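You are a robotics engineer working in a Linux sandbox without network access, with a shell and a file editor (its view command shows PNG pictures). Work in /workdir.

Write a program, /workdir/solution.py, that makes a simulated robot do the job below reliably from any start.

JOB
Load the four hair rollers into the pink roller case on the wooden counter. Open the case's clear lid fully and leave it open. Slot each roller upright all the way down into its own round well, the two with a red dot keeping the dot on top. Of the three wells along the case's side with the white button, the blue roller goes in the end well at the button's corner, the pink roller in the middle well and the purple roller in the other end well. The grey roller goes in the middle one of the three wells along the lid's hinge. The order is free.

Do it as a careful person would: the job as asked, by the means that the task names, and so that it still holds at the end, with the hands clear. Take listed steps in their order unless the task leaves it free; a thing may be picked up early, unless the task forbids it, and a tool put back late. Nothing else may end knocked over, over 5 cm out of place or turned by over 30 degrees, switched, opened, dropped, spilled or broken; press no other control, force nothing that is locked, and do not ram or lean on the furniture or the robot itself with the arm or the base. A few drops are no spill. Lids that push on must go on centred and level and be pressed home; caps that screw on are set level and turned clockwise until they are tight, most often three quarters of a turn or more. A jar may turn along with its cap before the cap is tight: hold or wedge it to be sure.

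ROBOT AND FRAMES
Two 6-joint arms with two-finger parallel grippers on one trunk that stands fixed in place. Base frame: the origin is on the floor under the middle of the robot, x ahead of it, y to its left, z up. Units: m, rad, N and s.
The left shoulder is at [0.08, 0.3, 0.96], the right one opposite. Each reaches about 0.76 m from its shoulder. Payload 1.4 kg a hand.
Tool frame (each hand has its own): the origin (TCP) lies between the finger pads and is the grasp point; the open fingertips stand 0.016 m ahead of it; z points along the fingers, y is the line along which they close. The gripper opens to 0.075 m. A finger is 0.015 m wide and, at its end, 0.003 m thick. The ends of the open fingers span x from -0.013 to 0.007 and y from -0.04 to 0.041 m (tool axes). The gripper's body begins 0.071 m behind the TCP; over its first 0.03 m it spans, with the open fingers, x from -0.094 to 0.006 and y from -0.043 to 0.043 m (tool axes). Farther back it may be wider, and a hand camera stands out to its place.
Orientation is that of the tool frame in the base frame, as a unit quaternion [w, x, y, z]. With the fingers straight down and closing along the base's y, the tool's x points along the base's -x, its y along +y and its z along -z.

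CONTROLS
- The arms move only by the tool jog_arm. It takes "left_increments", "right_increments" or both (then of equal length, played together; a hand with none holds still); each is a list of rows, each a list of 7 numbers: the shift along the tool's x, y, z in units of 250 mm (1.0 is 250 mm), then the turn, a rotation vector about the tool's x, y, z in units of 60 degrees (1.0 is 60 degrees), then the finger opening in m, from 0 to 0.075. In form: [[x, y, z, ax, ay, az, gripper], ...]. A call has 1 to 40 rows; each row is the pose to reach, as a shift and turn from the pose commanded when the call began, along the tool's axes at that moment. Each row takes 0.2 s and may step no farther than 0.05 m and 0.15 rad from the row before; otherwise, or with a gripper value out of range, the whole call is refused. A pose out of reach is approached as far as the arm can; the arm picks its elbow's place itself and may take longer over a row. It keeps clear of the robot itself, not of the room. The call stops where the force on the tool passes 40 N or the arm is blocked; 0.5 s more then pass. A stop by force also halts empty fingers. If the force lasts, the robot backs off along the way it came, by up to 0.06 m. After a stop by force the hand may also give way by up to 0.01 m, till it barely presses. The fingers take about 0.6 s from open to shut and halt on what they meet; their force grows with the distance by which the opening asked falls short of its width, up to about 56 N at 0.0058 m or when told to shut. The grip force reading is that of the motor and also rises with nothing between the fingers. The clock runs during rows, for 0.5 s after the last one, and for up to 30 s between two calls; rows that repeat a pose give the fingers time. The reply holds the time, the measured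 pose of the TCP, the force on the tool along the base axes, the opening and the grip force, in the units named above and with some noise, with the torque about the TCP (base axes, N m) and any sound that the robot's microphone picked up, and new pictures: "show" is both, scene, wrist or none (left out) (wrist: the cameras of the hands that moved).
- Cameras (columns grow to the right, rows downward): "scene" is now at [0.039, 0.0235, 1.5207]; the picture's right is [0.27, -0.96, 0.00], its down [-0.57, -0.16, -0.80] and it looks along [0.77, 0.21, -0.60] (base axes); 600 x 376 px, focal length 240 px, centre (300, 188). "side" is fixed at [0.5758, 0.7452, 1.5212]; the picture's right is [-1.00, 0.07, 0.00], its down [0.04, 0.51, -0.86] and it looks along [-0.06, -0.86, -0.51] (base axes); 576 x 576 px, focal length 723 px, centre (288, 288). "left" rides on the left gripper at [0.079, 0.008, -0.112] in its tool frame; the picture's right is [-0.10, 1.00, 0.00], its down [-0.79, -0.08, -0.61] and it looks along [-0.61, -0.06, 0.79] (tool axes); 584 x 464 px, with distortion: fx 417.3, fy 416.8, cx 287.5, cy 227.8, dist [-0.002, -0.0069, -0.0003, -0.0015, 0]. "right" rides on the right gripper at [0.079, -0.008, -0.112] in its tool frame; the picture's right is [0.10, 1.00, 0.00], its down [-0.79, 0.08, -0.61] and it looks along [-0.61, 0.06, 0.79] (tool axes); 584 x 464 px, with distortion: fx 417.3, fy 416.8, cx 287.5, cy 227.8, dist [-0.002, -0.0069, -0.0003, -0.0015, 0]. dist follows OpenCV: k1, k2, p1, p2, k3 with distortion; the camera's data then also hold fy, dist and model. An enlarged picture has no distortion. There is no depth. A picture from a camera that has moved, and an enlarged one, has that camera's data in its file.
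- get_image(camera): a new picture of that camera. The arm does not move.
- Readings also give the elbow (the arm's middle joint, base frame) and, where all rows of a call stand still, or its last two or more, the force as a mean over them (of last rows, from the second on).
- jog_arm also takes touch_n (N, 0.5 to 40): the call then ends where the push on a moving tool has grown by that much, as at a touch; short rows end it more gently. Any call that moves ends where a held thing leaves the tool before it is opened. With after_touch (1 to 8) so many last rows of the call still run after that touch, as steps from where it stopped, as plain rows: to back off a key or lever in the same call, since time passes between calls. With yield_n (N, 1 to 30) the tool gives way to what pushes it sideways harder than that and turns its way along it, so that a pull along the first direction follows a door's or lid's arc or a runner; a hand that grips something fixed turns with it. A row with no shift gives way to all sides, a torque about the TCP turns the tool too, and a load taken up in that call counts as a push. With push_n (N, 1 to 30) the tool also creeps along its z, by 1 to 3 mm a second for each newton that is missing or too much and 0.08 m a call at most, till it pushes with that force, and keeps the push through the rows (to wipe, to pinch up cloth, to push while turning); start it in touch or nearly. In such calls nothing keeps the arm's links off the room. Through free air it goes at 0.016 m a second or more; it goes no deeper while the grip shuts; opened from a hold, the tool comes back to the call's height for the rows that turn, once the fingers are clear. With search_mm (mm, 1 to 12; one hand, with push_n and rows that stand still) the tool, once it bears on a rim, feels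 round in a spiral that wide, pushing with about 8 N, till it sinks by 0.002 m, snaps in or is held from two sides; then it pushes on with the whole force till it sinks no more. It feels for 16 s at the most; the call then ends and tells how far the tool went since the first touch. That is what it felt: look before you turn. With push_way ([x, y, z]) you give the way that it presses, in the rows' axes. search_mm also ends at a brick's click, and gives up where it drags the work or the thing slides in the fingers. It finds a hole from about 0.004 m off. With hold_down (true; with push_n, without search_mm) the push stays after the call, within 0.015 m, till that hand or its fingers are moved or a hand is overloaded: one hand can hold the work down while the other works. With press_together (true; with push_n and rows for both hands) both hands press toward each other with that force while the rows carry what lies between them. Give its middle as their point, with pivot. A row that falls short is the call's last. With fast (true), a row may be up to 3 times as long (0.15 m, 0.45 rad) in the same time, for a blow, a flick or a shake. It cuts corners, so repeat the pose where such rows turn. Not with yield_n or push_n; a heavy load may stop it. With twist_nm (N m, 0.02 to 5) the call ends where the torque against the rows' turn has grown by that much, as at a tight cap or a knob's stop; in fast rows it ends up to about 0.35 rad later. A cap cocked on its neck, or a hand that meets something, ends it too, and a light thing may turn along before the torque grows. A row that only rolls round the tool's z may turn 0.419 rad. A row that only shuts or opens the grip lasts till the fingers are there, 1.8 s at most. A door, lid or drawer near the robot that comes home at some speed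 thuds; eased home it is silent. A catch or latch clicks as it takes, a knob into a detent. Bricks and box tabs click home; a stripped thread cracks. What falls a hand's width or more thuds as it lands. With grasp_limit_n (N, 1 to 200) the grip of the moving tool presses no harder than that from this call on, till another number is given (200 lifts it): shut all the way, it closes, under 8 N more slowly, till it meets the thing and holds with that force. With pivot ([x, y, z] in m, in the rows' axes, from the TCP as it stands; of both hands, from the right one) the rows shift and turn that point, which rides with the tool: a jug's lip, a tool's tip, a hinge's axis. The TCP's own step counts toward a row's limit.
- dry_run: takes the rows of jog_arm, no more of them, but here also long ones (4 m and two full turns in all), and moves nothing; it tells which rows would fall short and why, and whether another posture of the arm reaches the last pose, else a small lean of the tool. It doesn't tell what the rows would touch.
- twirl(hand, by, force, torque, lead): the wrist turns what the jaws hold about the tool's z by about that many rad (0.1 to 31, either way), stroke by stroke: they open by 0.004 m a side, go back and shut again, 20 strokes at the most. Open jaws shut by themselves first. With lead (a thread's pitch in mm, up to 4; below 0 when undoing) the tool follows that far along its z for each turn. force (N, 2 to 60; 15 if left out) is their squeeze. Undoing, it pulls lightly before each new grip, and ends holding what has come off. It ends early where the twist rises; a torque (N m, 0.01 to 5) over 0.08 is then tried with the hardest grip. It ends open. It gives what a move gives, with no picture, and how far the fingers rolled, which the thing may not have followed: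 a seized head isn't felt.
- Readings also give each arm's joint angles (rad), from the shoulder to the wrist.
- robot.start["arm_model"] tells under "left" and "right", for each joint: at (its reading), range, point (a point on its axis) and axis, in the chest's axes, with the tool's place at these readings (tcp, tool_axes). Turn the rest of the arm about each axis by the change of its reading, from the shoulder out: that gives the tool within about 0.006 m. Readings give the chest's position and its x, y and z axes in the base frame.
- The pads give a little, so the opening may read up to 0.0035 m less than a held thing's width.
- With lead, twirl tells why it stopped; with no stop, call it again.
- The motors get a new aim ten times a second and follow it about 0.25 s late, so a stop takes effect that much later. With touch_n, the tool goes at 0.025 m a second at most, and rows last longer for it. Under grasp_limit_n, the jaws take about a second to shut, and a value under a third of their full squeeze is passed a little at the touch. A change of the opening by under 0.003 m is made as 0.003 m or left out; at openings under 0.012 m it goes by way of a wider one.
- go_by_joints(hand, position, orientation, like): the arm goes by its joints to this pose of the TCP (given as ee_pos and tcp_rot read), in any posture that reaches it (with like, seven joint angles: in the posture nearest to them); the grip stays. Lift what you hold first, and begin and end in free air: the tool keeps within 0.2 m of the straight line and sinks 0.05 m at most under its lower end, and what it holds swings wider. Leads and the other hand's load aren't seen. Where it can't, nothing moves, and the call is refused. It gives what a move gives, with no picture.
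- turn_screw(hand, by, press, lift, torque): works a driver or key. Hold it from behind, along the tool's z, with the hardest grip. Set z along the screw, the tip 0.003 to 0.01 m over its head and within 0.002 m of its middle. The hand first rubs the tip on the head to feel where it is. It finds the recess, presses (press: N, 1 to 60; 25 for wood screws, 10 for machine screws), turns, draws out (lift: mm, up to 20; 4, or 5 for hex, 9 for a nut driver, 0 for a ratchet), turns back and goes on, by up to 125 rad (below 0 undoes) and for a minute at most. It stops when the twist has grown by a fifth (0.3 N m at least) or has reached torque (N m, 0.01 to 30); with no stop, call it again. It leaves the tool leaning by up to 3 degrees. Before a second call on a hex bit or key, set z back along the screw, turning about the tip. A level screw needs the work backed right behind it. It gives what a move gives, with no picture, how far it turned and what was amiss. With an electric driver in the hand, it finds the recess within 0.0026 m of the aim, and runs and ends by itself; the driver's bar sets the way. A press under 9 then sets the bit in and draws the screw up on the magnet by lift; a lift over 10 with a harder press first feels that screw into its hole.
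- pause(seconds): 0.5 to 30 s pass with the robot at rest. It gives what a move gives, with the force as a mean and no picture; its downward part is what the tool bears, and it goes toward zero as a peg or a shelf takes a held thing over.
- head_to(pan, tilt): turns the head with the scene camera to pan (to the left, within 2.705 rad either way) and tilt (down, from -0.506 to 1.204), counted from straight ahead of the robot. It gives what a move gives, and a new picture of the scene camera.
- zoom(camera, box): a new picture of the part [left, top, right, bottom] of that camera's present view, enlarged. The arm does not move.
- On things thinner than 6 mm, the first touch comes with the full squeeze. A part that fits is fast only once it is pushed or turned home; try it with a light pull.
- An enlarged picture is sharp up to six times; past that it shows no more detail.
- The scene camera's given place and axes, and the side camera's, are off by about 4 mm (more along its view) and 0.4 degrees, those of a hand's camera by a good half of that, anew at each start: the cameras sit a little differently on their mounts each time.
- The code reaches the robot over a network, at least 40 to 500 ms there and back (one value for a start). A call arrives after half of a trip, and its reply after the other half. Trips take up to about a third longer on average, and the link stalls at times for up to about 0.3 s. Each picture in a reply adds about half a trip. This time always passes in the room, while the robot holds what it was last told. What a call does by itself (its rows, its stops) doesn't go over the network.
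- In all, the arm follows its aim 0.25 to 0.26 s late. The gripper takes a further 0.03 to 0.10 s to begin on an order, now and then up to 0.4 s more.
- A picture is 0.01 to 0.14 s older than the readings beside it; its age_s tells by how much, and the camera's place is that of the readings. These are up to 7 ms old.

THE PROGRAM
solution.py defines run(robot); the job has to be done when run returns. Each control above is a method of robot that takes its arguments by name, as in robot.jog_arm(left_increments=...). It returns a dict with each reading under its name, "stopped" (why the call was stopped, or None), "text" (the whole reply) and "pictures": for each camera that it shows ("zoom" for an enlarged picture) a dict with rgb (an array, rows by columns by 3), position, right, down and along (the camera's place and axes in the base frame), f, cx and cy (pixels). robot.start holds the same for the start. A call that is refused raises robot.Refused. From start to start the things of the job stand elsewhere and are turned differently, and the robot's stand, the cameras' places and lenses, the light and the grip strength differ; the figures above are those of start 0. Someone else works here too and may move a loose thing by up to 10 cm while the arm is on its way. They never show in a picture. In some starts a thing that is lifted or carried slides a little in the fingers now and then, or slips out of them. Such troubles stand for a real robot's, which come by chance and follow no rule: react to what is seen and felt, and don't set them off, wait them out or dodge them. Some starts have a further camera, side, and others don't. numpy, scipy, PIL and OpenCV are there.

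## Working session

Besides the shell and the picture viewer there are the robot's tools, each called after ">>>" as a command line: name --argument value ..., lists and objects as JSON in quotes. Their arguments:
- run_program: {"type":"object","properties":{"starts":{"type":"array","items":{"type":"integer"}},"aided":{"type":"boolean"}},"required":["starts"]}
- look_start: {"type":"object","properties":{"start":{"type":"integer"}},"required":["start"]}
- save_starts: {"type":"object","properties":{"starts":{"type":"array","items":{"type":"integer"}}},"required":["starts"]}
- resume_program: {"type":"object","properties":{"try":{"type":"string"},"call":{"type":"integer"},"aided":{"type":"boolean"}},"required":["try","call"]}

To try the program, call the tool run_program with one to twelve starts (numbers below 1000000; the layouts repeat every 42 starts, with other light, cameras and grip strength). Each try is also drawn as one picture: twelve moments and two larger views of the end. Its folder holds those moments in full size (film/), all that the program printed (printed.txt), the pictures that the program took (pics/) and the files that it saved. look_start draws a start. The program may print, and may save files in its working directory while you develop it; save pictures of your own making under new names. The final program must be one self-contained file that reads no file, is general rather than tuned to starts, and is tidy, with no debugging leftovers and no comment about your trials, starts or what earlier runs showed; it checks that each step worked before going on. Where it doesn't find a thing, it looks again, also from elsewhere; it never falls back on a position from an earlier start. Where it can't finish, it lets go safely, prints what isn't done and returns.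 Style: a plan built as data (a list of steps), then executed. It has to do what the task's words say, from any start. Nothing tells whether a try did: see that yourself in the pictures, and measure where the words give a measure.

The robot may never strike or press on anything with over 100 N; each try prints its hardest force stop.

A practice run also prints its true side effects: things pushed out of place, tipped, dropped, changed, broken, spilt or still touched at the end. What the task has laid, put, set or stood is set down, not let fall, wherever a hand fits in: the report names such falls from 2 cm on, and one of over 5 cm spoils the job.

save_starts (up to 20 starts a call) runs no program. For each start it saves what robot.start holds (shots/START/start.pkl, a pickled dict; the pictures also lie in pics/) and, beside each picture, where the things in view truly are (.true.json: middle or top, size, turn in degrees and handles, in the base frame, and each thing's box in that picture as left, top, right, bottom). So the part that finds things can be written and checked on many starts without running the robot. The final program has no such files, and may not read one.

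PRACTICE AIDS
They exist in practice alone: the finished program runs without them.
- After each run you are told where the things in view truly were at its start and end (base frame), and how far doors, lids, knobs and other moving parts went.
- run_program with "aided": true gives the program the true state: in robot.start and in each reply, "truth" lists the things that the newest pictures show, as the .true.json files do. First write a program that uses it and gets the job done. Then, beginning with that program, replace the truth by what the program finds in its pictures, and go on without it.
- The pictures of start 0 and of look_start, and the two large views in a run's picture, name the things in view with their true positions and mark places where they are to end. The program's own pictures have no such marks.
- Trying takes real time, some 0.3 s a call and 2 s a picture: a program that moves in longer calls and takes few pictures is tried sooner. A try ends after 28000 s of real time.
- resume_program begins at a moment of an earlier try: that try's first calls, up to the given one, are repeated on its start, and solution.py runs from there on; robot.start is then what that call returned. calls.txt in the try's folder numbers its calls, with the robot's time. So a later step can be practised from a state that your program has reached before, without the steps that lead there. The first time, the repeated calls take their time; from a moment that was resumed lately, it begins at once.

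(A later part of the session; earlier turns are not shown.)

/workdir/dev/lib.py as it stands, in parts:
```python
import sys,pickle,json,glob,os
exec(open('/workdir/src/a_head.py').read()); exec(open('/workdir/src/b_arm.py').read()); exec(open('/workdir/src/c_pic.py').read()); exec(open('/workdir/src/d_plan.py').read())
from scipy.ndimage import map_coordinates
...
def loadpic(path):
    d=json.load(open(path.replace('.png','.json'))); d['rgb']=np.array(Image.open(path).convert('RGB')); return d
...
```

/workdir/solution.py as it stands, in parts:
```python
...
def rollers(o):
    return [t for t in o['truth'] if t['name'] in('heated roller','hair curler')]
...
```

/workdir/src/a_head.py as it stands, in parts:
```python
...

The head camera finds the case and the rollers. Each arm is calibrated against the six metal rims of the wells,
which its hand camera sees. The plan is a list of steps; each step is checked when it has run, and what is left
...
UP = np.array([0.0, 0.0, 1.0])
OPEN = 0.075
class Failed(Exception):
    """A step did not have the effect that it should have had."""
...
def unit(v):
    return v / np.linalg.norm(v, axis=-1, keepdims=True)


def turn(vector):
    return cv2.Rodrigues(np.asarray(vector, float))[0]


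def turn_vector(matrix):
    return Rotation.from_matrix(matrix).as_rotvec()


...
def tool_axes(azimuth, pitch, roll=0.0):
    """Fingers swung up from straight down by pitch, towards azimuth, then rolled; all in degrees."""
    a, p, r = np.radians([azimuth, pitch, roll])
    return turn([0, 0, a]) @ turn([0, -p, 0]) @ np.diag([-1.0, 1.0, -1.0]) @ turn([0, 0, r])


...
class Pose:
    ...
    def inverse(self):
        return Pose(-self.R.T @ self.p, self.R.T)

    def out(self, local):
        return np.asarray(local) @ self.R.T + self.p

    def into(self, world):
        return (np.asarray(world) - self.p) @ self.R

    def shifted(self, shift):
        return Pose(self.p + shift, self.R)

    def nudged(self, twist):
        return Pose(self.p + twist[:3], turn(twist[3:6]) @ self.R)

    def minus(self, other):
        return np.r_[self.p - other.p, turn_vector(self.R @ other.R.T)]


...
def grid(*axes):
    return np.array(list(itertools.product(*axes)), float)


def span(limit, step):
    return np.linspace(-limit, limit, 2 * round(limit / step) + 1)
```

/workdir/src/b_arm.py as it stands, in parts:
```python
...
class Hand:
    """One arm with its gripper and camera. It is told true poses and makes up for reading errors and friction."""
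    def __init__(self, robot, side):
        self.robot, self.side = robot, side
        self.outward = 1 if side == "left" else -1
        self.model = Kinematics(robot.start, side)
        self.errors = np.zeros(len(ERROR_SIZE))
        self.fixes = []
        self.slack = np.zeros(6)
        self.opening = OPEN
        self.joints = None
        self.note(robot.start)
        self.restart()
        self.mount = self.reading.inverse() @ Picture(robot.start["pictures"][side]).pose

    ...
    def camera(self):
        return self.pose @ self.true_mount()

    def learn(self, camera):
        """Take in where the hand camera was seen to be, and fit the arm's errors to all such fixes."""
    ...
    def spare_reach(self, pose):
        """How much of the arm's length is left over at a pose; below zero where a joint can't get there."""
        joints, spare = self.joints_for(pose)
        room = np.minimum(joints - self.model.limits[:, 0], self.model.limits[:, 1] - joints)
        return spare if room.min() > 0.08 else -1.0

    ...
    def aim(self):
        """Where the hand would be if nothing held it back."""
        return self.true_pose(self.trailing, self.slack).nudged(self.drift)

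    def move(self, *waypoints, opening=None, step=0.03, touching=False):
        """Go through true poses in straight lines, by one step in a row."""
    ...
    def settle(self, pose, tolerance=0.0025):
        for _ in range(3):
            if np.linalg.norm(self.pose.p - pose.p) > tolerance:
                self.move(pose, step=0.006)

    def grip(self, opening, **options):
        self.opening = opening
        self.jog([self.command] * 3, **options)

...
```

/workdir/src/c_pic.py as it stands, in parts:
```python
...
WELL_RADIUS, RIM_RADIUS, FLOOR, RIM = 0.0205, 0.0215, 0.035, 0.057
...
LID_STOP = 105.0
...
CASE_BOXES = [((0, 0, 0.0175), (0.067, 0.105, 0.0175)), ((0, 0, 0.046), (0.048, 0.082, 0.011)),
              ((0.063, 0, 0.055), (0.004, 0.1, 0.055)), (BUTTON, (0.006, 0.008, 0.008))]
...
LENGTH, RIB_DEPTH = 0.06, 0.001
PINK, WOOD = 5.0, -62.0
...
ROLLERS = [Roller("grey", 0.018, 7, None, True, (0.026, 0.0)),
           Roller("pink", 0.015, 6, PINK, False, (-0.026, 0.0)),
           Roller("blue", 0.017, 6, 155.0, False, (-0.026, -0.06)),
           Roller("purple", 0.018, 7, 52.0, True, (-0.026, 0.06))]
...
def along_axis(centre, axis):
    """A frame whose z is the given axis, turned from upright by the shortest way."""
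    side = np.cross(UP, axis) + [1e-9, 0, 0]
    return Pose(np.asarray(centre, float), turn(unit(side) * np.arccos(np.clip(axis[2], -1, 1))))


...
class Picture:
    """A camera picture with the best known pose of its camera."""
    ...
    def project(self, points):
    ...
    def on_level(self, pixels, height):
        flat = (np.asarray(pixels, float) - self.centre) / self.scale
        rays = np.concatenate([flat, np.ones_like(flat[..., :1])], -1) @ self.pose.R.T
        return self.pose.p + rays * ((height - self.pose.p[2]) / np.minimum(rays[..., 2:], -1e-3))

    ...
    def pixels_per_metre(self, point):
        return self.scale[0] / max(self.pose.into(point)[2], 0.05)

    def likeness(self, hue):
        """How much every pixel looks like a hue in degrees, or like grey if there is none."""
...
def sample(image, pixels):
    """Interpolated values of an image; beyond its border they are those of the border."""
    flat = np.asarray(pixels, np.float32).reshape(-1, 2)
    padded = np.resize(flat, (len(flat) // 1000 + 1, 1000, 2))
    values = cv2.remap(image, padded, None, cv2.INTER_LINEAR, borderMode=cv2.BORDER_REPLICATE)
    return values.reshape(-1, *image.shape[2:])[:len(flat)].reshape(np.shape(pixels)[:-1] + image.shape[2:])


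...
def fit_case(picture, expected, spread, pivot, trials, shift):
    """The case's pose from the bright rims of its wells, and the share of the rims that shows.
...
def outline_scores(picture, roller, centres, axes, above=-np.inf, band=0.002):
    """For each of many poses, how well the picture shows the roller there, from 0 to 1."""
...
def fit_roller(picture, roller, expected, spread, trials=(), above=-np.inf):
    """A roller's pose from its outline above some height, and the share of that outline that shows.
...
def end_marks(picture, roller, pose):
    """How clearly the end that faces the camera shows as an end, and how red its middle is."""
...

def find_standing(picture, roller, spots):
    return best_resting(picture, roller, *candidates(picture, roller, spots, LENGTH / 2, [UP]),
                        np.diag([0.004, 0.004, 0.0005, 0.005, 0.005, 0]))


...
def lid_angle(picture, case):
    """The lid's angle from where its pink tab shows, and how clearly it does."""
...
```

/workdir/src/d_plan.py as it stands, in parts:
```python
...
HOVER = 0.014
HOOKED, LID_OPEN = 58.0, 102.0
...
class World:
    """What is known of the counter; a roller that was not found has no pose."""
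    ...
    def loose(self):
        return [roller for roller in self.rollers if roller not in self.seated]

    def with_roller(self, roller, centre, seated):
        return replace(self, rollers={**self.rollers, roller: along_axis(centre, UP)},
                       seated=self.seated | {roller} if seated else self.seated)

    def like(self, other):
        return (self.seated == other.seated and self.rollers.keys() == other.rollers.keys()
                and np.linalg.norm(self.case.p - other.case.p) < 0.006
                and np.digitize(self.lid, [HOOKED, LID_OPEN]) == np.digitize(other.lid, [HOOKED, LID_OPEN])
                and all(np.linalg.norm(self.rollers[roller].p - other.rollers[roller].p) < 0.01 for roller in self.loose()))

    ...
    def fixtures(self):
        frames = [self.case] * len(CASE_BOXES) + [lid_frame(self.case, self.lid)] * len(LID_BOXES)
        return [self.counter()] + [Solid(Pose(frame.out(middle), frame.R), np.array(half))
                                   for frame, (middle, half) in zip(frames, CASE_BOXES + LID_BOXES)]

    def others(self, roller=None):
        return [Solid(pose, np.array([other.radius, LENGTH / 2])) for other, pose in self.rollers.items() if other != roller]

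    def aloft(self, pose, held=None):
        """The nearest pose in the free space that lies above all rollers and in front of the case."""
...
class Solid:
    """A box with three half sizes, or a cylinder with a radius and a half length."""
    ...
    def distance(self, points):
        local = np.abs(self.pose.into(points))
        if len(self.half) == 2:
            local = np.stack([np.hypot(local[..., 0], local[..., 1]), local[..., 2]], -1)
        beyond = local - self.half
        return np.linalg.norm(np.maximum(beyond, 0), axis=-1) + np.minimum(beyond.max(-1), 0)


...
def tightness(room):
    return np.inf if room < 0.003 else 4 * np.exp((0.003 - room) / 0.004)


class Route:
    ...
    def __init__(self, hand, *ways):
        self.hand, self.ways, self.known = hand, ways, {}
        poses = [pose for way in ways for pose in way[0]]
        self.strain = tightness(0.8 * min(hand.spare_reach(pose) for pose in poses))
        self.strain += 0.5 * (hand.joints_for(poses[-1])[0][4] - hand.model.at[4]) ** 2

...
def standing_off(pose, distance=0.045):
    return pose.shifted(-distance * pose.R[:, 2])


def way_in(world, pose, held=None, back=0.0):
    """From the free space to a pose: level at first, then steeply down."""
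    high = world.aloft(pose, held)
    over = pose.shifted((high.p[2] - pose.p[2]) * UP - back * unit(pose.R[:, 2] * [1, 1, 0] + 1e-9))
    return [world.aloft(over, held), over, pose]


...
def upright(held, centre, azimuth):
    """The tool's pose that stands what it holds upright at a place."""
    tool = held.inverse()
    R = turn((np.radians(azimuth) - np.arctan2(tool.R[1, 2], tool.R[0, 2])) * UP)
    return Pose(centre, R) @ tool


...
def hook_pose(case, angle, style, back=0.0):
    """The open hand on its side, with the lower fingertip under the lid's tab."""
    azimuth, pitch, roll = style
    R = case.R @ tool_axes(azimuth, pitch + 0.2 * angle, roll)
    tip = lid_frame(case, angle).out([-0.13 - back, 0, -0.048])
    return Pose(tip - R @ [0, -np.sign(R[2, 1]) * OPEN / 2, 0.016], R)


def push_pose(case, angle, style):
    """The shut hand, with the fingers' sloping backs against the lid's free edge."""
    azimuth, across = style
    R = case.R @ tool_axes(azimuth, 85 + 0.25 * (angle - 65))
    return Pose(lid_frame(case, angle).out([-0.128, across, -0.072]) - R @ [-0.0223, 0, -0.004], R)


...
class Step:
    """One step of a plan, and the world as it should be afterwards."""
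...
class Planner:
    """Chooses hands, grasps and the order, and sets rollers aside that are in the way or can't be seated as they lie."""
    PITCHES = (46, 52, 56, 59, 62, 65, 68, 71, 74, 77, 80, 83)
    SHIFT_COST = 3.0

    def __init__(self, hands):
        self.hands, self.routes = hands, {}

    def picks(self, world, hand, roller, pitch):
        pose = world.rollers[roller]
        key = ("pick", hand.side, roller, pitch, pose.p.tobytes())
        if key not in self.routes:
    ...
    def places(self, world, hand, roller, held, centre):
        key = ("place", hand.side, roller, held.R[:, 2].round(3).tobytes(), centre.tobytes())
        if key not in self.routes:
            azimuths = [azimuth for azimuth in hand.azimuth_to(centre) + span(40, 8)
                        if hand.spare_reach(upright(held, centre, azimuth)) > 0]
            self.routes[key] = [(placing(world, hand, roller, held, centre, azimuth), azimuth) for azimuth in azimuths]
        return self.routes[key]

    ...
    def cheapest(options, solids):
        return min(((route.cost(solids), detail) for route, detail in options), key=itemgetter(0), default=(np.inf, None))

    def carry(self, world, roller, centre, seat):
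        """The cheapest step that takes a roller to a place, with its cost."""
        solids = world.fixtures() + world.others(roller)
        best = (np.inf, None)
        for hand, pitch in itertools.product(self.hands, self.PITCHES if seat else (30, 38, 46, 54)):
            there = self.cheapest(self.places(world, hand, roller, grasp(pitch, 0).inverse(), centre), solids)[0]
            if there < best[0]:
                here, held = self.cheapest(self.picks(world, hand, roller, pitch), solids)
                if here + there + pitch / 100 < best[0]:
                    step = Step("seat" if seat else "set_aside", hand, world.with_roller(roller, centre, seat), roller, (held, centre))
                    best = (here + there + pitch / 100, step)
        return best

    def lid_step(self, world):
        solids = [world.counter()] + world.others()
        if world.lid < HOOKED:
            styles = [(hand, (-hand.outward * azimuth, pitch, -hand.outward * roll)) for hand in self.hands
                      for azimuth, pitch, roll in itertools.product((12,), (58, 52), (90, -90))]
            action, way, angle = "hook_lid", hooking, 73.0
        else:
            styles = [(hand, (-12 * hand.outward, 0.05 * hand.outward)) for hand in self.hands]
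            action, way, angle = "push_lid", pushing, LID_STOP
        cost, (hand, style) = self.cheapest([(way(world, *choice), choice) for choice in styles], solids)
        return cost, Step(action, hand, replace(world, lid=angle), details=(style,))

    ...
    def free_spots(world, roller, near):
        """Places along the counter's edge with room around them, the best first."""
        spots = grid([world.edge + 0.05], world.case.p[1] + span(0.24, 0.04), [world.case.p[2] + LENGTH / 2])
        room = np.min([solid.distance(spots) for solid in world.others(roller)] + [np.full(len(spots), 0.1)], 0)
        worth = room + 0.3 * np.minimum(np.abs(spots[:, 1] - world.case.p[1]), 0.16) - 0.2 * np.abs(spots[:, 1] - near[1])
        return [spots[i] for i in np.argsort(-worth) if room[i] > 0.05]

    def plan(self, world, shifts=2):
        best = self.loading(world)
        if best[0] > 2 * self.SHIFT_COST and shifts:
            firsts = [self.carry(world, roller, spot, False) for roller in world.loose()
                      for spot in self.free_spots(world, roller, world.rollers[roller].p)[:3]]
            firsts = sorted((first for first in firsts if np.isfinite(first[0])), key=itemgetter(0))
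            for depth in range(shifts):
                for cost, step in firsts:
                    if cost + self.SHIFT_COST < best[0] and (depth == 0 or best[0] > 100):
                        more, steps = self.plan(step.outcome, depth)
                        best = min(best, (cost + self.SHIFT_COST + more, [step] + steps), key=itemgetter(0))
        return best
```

```bash
cd /workdir; python - <<'E'
s=open('src/d_plan.py').read()
s=s.replace('''        self.strain = tightness(0.8 * min(hand.spare_reach(pose) for pose in poses))
''','''        spare = min(hand.spare_reach(pose) for pose in poses)
        self.strain = np.inf if spare < 0.002 else 2 * np.exp((0.002 - spare) / 0.003)
''')
s=s.replace('''            if there < best[0]:
                here, held = self.cheapest(self.picks(world, hand, roller, pitch), solids)
                if here + there + pitch / 100 < best[0]:
                    step = Step("seat" if seat else "set_aside", hand, world.with_roller(roller, centre, seat), roller, (held, centre))
                    best = (here + there + pitch / 100, step)
''','''            there += (pitch - 46) ** 2 / 600 + max(pitch - 71, 0) ** 2 / 25
            if there < best[0]:
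                here, held = self.cheapest(self.picks(world, hand, roller, pitch), solids)
                if here + there < best[0]:
                    outcome = world.with_roller(roller, centre, seat)
                    best = (here + there, Step("seat" if seat else "set_aside", hand, outcome, roller, (held, centre)))
''')
s=s.replace("if best[0] > 2 * self.SHIFT_COST and shifts:","if best[0] > 3 * self.SHIFT_COST and shifts:").replace("SHIFT_COST = 3.0","SHIFT_COST = 3.5")
s=s.replace("PITCHES = (46, 52, 56, 59, 62, 65, 68, 71, 74, 77, 80, 83)","PITCHES = (46, 52, 56, 59, 62, 65, 68, 70, 72, 74, 76, 79, 82)")
open('src/d_plan.py','w').write(s)
E
cat > src/e_job.py <<'E'


# ---------------------------------------------------------------- the head camera

class Head:
    """Surveys the counter with the head camera."""
    GAZES = [(0.0, 0.75), (0.45, 0.75), (-0.45, 0.75), (0.0, 0.5)]

    def __init__(self, robot):
        self.robot, self.wide = robot, None

    def close_up(self, points):
        pixels = self.wide.project(np.asarray(points))
        size = np.array([self.wide.width, self.wide.height])
        box = size * np.clip((np.ptp(pixels, axis=0) / size).max(), 1 / 6, 1)
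        corner = np.clip((pixels.min(0) + pixels.max(0) - box) / 2, 0, size - box)
        return Picture(self.robot.zoom(camera="scene", box=[round(v) for v in (*corner, *(corner + box))])["pictures"]["zoom"])

    def view_of_case(self, case):
        return self.close_up(case.out([[-0.09, -0.12, 0], [-0.09, 0.12, 0], [0.07, 0, 0.275]]))

    def find_case(self, level):
        """Try the large pink patches in one view after another; level is roughly the counter's height."""
        for pan, tilt in self.GAZES:
            self.wide = Picture(self.robot.head_to(pan=pan, tilt=tilt)["pictures"]["scene"])
            pink = cv2.morphologyEx((self.wide.likeness(PINK) > 0.5).astype(np.uint8), cv2.MORPH_CLOSE, np.ones((5, 5)))
            _, _, stats, middles = cv2.connectedComponentsWithStats(pink)
            patches = [middle for middle, area in zip(middles[1:], stats[1:, cv2.CC_STAT_AREA]) if area > 250]
            for middle in sorted(patches, key=lambda middle: abs(middle[0] - self.wide.centre[0]))[:3]:
                guess = Pose(self.wide.on_level(middle, level + RIM) - RIM * UP, np.eye(3))
                picture = self.view_of_case(guess)
                spread = np.diag([0.05, 0.05, 0.0, 0, 0, 0.1])
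                spread[:3, 2] = 0.03 * unit(picture.pose.p - guess.p)
                case, share = fit_case(picture, guess, spread, guess.p,
                                       grid([0], [0], span(3, 1), [0], [0], span(4.8, 0.8)), 90)
                if share > 0.45:
                    return case
        raise Failed("the roller case was not found")

    def find_edge(self, picture, case):
        """How far ahead the counter's front edge lies: where the bright top takes over from the darker front."""
        ahead = np.arange(0.25, case.p[0] - 0.07, 0.001)
        pixels = picture.project(grid(ahead, case.p[1] + span(0.15, 0.01), [case.p[2]])).reshape(len(ahead), -1, 2)
        wood = np.median(sample(picture.likeness(WOOD), pixels), 1) > 0.5
        first = len(wood) - 1 - np.argmin(wood[::-1] | (np.arange(len(wood)) < 60))
        light = np.median(sample(picture.log[..., 0], pixels), 1)[first + 5:first + 40]
        return ahead[first + 7 + (light[4:] - light[:-4]).argmax()]

    @staticmethod
    def seated_pose(picture, world, roller):
        """The roller's pose if it stands on the floor of its well, the right way up."""
        above = world.case.p[2] + RIM + 0.006
        well = along_axis(world.well(roller), UP)
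        pose, share = fit_roller(picture, roller, well, np.diag([0.004, 0.004, 0.0005, 0.01, 0.01, 0]),
                                 grid(span(2, 0.4), span(2, 0.4), [0], [0], [0], [0]), above)
        marks, red = end_marks(picture, roller, pose)
        score = outline_scores(picture, roller, [pose.p], [UP], above)[0]
        inside = np.linalg.norm(pose.p - well.p) < WELL_RADIUS - roller.radius + 0.003
        NOTE("seated?", roller.name, share, score, marks, red, pose.p - well.p)
        return pose if inside and share > 0.45 and score > 0.3 and marks > 0.3 and (red > 0.45 or not roller.dotted) else None

    def view_of_counter(self, case):
        return self.close_up(case.p + grid([-0.3, 0.1], [-0.36, 0.33], [0, LENGTH]))

    @staticmethod
    def bare_spots(world, roller):
        spots = grid(world.edge + np.arange(0, 0.42, 0.002), world.case.p[1] + span(0.5, 0.002), [world.case.p[2]])
        return spots[Solid(world.case, np.array(CASE_BOXES[0][1])).distance(spots) > roller.radius - 0.003]

    def find_loose(self, picture, world, roller):
        spots = self.bare_spots(world, roller)
        pose, score = find_standing(picture, roller, spots)
        NOTE("standing", roller.name, score, None if pose is None else (pose.p, pose.R[2, 2]))
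        return pose if score > 0.6 else None

    def survey(self, before, level):
        case, share = (before.case if before else self.find_case(level)), 0.0
        for _ in range(2):
            picture = self.view_of_case(case)
            case, share = fit_case(picture, case, np.diag([0.01, 0.01, 0.0002 if before else 0.01, 0, 0, 0.05]), case.p,
                                   grid([0], [0], [0], [0], [0], span(2, 1)), 16)
            if share > 0.3:
                break
            case = self.find_case(case.p[2])
        lid, clear = lid_angle(picture, case)
        overview = self.view_of_counter(case)
        world = World(case, before.edge if before else self.find_edge(overview, case), lid, {}, frozenset())
        NOTE("survey", case.p, turn_vector(case.R)[2], share, "lid", lid, clear, "edge", world.edge)
        for roller in ROLLERS:
            pose = self.seated_pose(picture, world, roller) if lid > HOOKED else None
            if pose is not None:
                world.seated |= {roller}
            else:
                pose = self.find_loose(overview, world, roller)
            if pose is not None:
                world.rollers[roller] = pose
        return world


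# ---------------------------------------------------------------- doing the steps

class Worker:
    """Carries out the steps of a plan with one hand."""
    GRIP_FORCE = 20

    def __init__(self, hand, head, world):
        self.hand, self.head, self.world = hand, head, world
        self.case = world.case
        self.roller = self.held = None

    def park(self):
        self.hand.move(Pose(np.array([0.34, 0.38 * self.hand.outward, 0.99]), tool_axes(15 * self.hand.outward, 18)), opening=OPEN)

    def see_case(self, picture, shift, turn_size, least=0.25):
        """Bring the case's pose into line with this hand's picture of it; tells whether that worked."""
        reach = round(3 * shift * picture.pixels_per_metre(self.case.p))
        case, share = fit_case(picture, self.case, np.diag([shift] * 3 + [turn_size] * 3), self.hand.pose.p,
                               [np.zeros(6)], reach)
        NOTE("see_case", share, (case.p - self.world.case.p) * 1000, np.degrees(turn_vector(case.R @ self.world.case.R.T)))
        if share > least:
            self.case = case
        return share > least

    def calibrate(self, _step):
        hand, case, side = self.hand, self.world.case, self.hand.outward
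        for offset, azimuth, pitch, roll in [((-0.19, 0.12, 0.18), -22, 38, 0), ((-0.21, -0.02, 0.15), 5, 45, 0),
                                             ((-0.13, 0.03, 0.15), -25, 50, 25), ((-0.11, 0.04, 0.135), -23, 58, 0)]:
            hand.move(Pose(case.p + np.multiply(offset, [1, side, 1]), tool_axes(side * azimuth, pitch, side * roll)))
            picture = hand.look()
            spread = np.diag([0.01] * 3 + [0.05] * 3) * (0.5 if hand.fixes else 1)
            spread[:3, :3], spread[3:, 3:] = spread[0, 0] * picture.pose.R, spread[3, 3] * picture.pose.R
            trials = grid([0], [0], span(1.2, 0.6), [0], [0], span(2, 0.5))
            seen, share = fit_case(picture, case, spread, picture.pose.p, trials, 25 if hand.fixes else 80)
            NOTE("fix", share, (seen.p - case.p) * 1000)
            if share > 0.4:
                hand.learn(case @ seen.inverse() @ picture.pose)
        NOTE("errors", hand.errors * 1000)
        if len(hand.fixes) < 3:
            raise Failed(f"the {hand.side} hand camera did not see the wells")

    # -- the lid

    def swing(self, pose_at, angle, end):
        """Lead the lid along its arc, leaning into it by as much as the soft arm falls behind."""
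        lead = np.zeros(6)
        for _ in range(25):
            goal = min(angle + (6 if angle < 15 else 12), end)
            self.hand.move(*[pose_at(a).nudged(lead) for a in np.linspace(angle, goal, 4)[1:]], step=0.006, touching=True)
            lead += 0.7 * pose_at(goal).minus(self.hand.pose)
            angle = min(np.arange(-15, end + 10, 0.5), key=lambda a: np.linalg.norm(pose_at(a).p - self.hand.pose.p))
            NOTE("swing", goal, angle, lead * 1000)
            if angle > end - 1.2:
                return
            if np.linalg.norm(lead[:3]) > 0.09:
                break
        raise Failed("the lid did not follow")

    def hook_lid(self, step):
        style, = step.details
        ready = hook_pose(self.case, self.world.lid, style, 0.028)
        first, *rest = way_in(self.world, ready)
        self.hand.move(first, opening=OPEN)
        self.check_unmoved()
        self.hand.move(*rest, step=0.015)
        if not self.see_case(self.hand.look(), 0.004, 0.012):
            raise Failed("the case was not where it had been")
        self.hand.settle(hook_pose(self.case, self.world.lid, style, 0.018))
        self.hand.move(hook_pose(self.case, self.world.lid, style), step=0.005)
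        self.swing(lambda angle: hook_pose(self.case, angle, style), self.world.lid, 76)

    def push_lid(self, step):
        style, = step.details
        first = push_pose(self.case, self.world.lid - 10, style)
        self.hand.move(first.shifted(-0.09 * self.case.R[:, 0]), opening=0.0)
        self.hand.move(first, step=0.015)
        self.swing(lambda angle: push_pose(self.case, angle, style), self.world.lid - 10, LID_STOP + 1.5)

    # -- the rollers

    def check_unmoved(self):
        """Before the hand goes down: whatever the head camera can still see has to be where it was."""
        picture = self.head.view_of_counter(self.world.case)
        for roller in self.world.loose():
            pose, score = find_standing(picture, roller, self.head.bare_spots(self.world, roller))
            if score > 0.72 and np.linalg.norm(pose.p - self.world.rollers[roller].p) > 0.02:
                raise Failed(f"the {roller.name} roller was moved")

    def see_loose(self, roller, expected, limit):
        picture = self.hand.look()
        spread = np.diag([0.005] * 3 + [0.02] * 3)
        spread[:3, :3] = 0.005 * picture.pose.R
        steps = span(limit / 0.005, 0.4)
        pose, share = fit_roller(picture, roller, expected, spread, grid(steps, steps, steps[::2], [0], [0], [0]))
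        NOTE("see_loose", roller.name, share, (pose.p - expected.p) * 1000)
        if share < 0.45:
            raise Failed(f"the {roller.name} roller was not where it had been")
        return Pose(pose.p, expected.R)

    def see_held(self, picture):
        """Follow how the roller lies in the fingers."""
        roller, tool = self.roller, self.hand.pose
        if abs(self.hand.gap + 0.001 - 2 * roller.radius) > 0.004:
            raise Failed(f"the {roller.name} roller slipped out")
        expected = tool @ self.held
        in_well = np.linalg.norm(expected.p - self.case.out([*roller.well, RIM + 0.015])) < 0.018
        above = self.case.out([*roller.well, RIM + 0.003])[2] if in_well else -np.inf
        spread = np.zeros((6, 6))
        spread[:3, :3], spread[3:, 3:] = tool.R * [0.004, 0.002, 0.004], tool.R * [0.015, 0.1, 0.015]
        pose, share = fit_roller(picture, roller, expected, spread, (), above)
        if share < 0.7:
            trials = grid(span(5, 0.5), [0], span(4, 0.5), [0], span(3.6, 0.6), [0])
            pose, share = fit_roller(picture, roller, expected, spread, trials, above)
        NOTE("see_held", share, tool.into(pose.p) * 1000, np.degrees(np.arccos(-(tool.R.T @ pose.R)[2, 2])))
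        if share > 0.4:
            self.held = tool.inverse() @ pose

    def pick(self, roller, held):
        hand, pose = self.hand, self.world.rollers[roller]
        first, *rest = way_in(self.world, standing_off(pose @ held.inverse()))
        hand.move(first, opening=2 * roller.radius + 0.028)
        self.check_unmoved()
        hand.move(*rest, step=0.015)
        pose = self.see_loose(roller, pose, 0.016)
        hand.settle(standing_off(pose @ held.inverse(), 0.035), 0.005)
        for _ in range(3):
            hand.move(pose @ held.inverse(), step=0.008)
            hand.settle(pose @ held.inverse())
            pose = self.see_loose(roller, pose, 0.008)
            if np.linalg.norm(hand.pose.into(pose.p) - held.p) < 0.0035:
                break
        hand.grip(0.0, grasp_limit_n=self.GRIP_FORCE)
        self.roller, self.held = roller, replace(held, p=hand.pose.into(pose.p) * [1, 0, 1])
        NOTE("gap", hand.gap)
        if abs(hand.gap + 0.001 - 2 * roller.radius) > 0.004:
            raise Failed(f"the {roller.name} roller was missed")
        hand.move(*way_in(self.world, hand.pose.shifted(0.012 * UP), (roller, self.held), 0.02)[::-1], step=0.015)
        self.see_held(hand.look())

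    def best_azimuth(self, centre):
        planner = Planner([self.hand])
        options = planner.places(self.world, self.hand, self.roller, self.held, centre)
        cost, azimuth = planner.cheapest(options, self.world.fixtures() + self.world.others(self.roller))
        NOTE("azimuth", cost, azimuth)
        return azimuth if np.isfinite(cost) else None

    def release(self):
        self.hand.grip(2 * self.roller.radius + 0.014)
        self.roller = self.held = None
        self.hand.move(standing_off(self.hand.pose, 0.035), step=0.008)

    def set_down(self, spots):
        for centre in spots:
            azimuth = self.best_azimuth(centre)
            if azimuth is not None:
                hover = upright(self.held, centre + HOVER * UP, azimuth)
                self.hand.move(*way_in(self.world, hover, (self.roller, self.held), 0.03), step=0.02)
                self.see_held(self.hand.look())
                self.hand.move(upright(self.held, centre - 0.006 * UP, azimuth), step=0.004, touching=True)
                return self.release()
        raise Failed(f"there is no place to set the {self.roller.name} roller down")

    def set_aside(self, step):
        held, centre = step.details
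        self.pick(step.roller, held)
        self.set_down([centre] + Planner.free_spots(self.world, step.roller, centre))

    def foot(self):
        """Where the middle of the held roller's lower end is, from the middle of its well's floor."""
        return self.case.into((self.hand.pose @ self.held).out(-LENGTH / 2 * UP)) - [*self.roller.well, FLOOR]

    def seat(self, step):
        hand, roller = self.hand, step.roller
        self.pick(roller, step.details[0])
        azimuth = self.best_azimuth(self.world.well(roller))
        if azimuth is None:
            raise Failed(f"the {roller.name} roller can't reach its well as it lies in the fingers")

        def at(height):
            return upright(self.held, self.case.out([*roller.well, FLOOR + height]) + LENGTH / 2 * UP, azimuth)

        def look(shift=0.0015):
            picture = hand.look()
            self.see_case(picture, shift, 3 * shift, 0.15)
            self.see_held(picture)
            NOTE("foot", self.foot() * 1000)
            return np.hypot(*self.foot()[:2]), self.foot()[2]

        depth = RIM - FLOOR
        hand.move(self.world.aloft(Pose(at(depth + HOVER).p, tool_axes(azimuth, 54)), (roller, self.held)))
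        look(0.004)
        hand.move(*way_in(self.world, at(depth + HOVER), (roller, self.held), 0.03)[1:], step=0.012)
        play, goal = WELL_RADIUS - roller.radius, depth + HOVER
        for _ in range(16):
            off, height = look()
            if height < 0.003 or (height < 0.012 and goal < -0.008):
                return self.release()
            if height < depth - 0.004:
                goal = min(goal, 0) - 0.004
            elif goal < depth and (off > play - 0.0005 or goal < depth - 0.012):
                hand.move(hand.aim.shifted((depth + 0.006 - goal) * UP), step=0.005)
                goal = depth + 0.006
                continue
            elif goal < depth or (off < play - 0.0012 and height < depth + 0.011):
                goal = min(goal - 0.005, depth - 0.007)
            else:
                goal = depth + 0.006
            hand.move(at(goal), step=0.004, touching=goal < depth)
        raise Failed(f"the {roller.name} roller did not go into its well")

    def withdraw(self):
        """Put down what the hand holds, and take the hand out of the way."""
        hand = self.hand
        if self.roller is not None and abs(hand.gap + 0.001 - 2 * self.roller.radius) < 0.004:
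            hand.move(*way_in(self.world, hand.pose.shifted(0.03 * UP), (self.roller, self.held), 0.03)[::-1], step=0.01)
            self.set_down(Planner.free_spots(self.world, self.roller, hand.pose.p))
        hand.move(*way_in(self.world, standing_off(hand.pose, 0.01))[::-1], step=0.015)
        self.park()


def run(robot):
    head, hands = Head(robot), [Hand(robot, side) for side in ("left", "right")]
    level = min(hand.pose.p[2] for hand in hands) - 0.04
    for hand in hands:
        Worker(hand, head, World(Pose(np.zeros(3), np.eye(3)), 0, 0, {}, frozenset())).park()
    world = head.survey(None, level)
    for _ in range(14):
        plan = [Step("calibrate", hand, world) for hand in hands if len(hand.fixes) < 3] or Planner(hands).plan(world)[1]
        NOTE("PLAN", [(step.action, step.hand.side, step.roller and step.roller.name) for step in plan])
        if not plan:
            break
        for step in plan:
            worker = Worker(step.hand, head, world)
            NOTE("STEP", step.action, step.hand.side, step.roller and step.roller.name, step.details[0] if step.action == "hook_lid" else "")
            try:
                getattr(worker, step.action)(step)
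            except Failed as trouble:
                print(trouble)
                NOTE("FAILED", trouble)
            worker.withdraw()
            world = head.survey(world, level)
            if not world.like(step.outcome):
                break
    print("lid", world.lid, "seated", sorted(roller.name for roller in world.seated))
E
cat > dev/rec.py <<'E'

import pickle, sys, time, traceback
class Rec:
    """development only: records every call"""
    def __init__(s, robot): s._r=robot; s.start=robot.start; s.Refused=robot.Refused; s.log=[]; s.last=robot.start
    def __getattr__(s, name):
        f=getattr(s._r,name)
        def g(**k):
            o=f(**k); s.last=o
            s.log.append((name,k,{a:(b if a!='pictures' else {c:{x:y for x,y in p.items() if x!='rgb'} for c,p in b.items()}) for a,b in o.items()}))
            return o
        return g
_out=open('out.txt','w'); _notes=[]
def _f(a):
    if isinstance(a,np.ndarray): return '['+' '.join(_f(float(v)) for v in a.ravel())+']'
    if isinstance(a,(float,np.floating)): return '%.3f'%a if abs(a)<1 else '%.1f'%a
    if isinstance(a,(tuple,list)): return '('+' '.join(map(_f,a))+')'
    return str(a)
def NOTE(*a):
    extra=''
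    if a[0]=='foot' and REC.last.get('truth'):
        w=sys._getframe(1).f_locals['self']; T=REC.last['truth']
        rs=[r for r in T if r['name'] in('heated roller','hair curler')]; ws=[r for r in T if 'well' in r['name']]
        if rs:
            r=min(rs,key=lambda r:np.linalg.norm(r['centre']-w.hand.pose.p)); _notes.append(('truth',len(REC.log),r,ws))
            if ws: _W[:]=[x for x in _W if x['name'] not in [y['name'] for y in ws]]+ws
            if _W:
                t=min(_W,key=lambda x:np.linalg.norm(x['top']-w.case.out([*w.roller.well,FLOOR])))
                mine=w.case.into((w.hand.pose@w.held).p)-[*w.roller.well,FLOOR]
                extra=' err '+_f((mine-(np.array(r['centre'])-t['top']))*1000)+' tilt %s'%r['tilt']
    print(f'[{len(REC.log)}]',*map(_f,a),extra,file=_out,flush=True)
_W=[]
_look=Hand.look
def _look2(self):
    p=_look(self); _notes.append(('look',len(REC.log),self.side,p.pose.p,p.pose.R,self.pose.p,self.pose.R)); return p
Hand.look=_look2
_run=run
def run(robot):
    global REC
    REC=Rec(robot)
    try: _run(REC)
    except Exception:
        traceback.print_exc(file=_out); _out.flush(); raise
    finally: pickle.dump((robot.start,REC.log,_notes),open('log.pkl','wb'))
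E
cat > dev/build.sh <<'E'
cd /workdir; cat src/a_head.py src/b_arm.py src/c_pic.py src/d_plan.py src/e_job.py dev/rec.py > solution.py; python -c "import ast;ast.parse(open('solution.py').read())"
E
sh dev/build.sh; python - <<'E'
exec(open('/workdir/dev/lib.py').read()); exec(open('/workdir/src/e_job.py').read())
NOTE=print
p=Picture(loadpic('runs/007_start0/pics/002_zoom.png')); c=Pose(np.array([.7136,-.009,.8474]),turn([0,0,.0036]))
print(Head(None).find_edge(p,c))
w=World(c,.47,105,{},frozenset())
for f in('091','187'):
  p=Picture(loadpic(f'runs/007_start0/pics/{f}_zoom.png'))
  for r in ROLLERS: print(Head.seated_pose(p,w,r) is not None)
E
```

```text
0.4840000000000002
seated? grey 0.3103448275862069 0.7840073108673096 0.29970774 -0.006880045 [-0.0086 -0.0093 -0.0001]
False
seated? pink 0.41379310344827586 0.40408533811569214 0.82145655 0.5644784 [-0.0054  0.004  -0.0001]
False
seated? blue 0.0 0.0 0.7931074 0.6136577 [0. 0. 0.]
False
seated? purple 0.0 0.0 0.6937977 0.61912346 [0. 0. 0.]
False
seated? grey 0.15517241379310345 0.14193744957447052 0.39001548 0.04228306 [ 0.0006 -0.0087 -0.    ]
False
seated? pink 0.9827586206896551 0.773639440536499 0.88063294 0.53139496 [0.0031 0.0011 0.0003]
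True
seated? blue 0.9310344827586207 0.999954104423523 0.91832966 -1.2124221 [ 0.0016  0.0013 -0.0006]
True
seated? purple 0.5172413793103449 0.6702278852462769 0.3736376 -0.08892894 [ 0.0034 -0.0065  0.0001]
False
```

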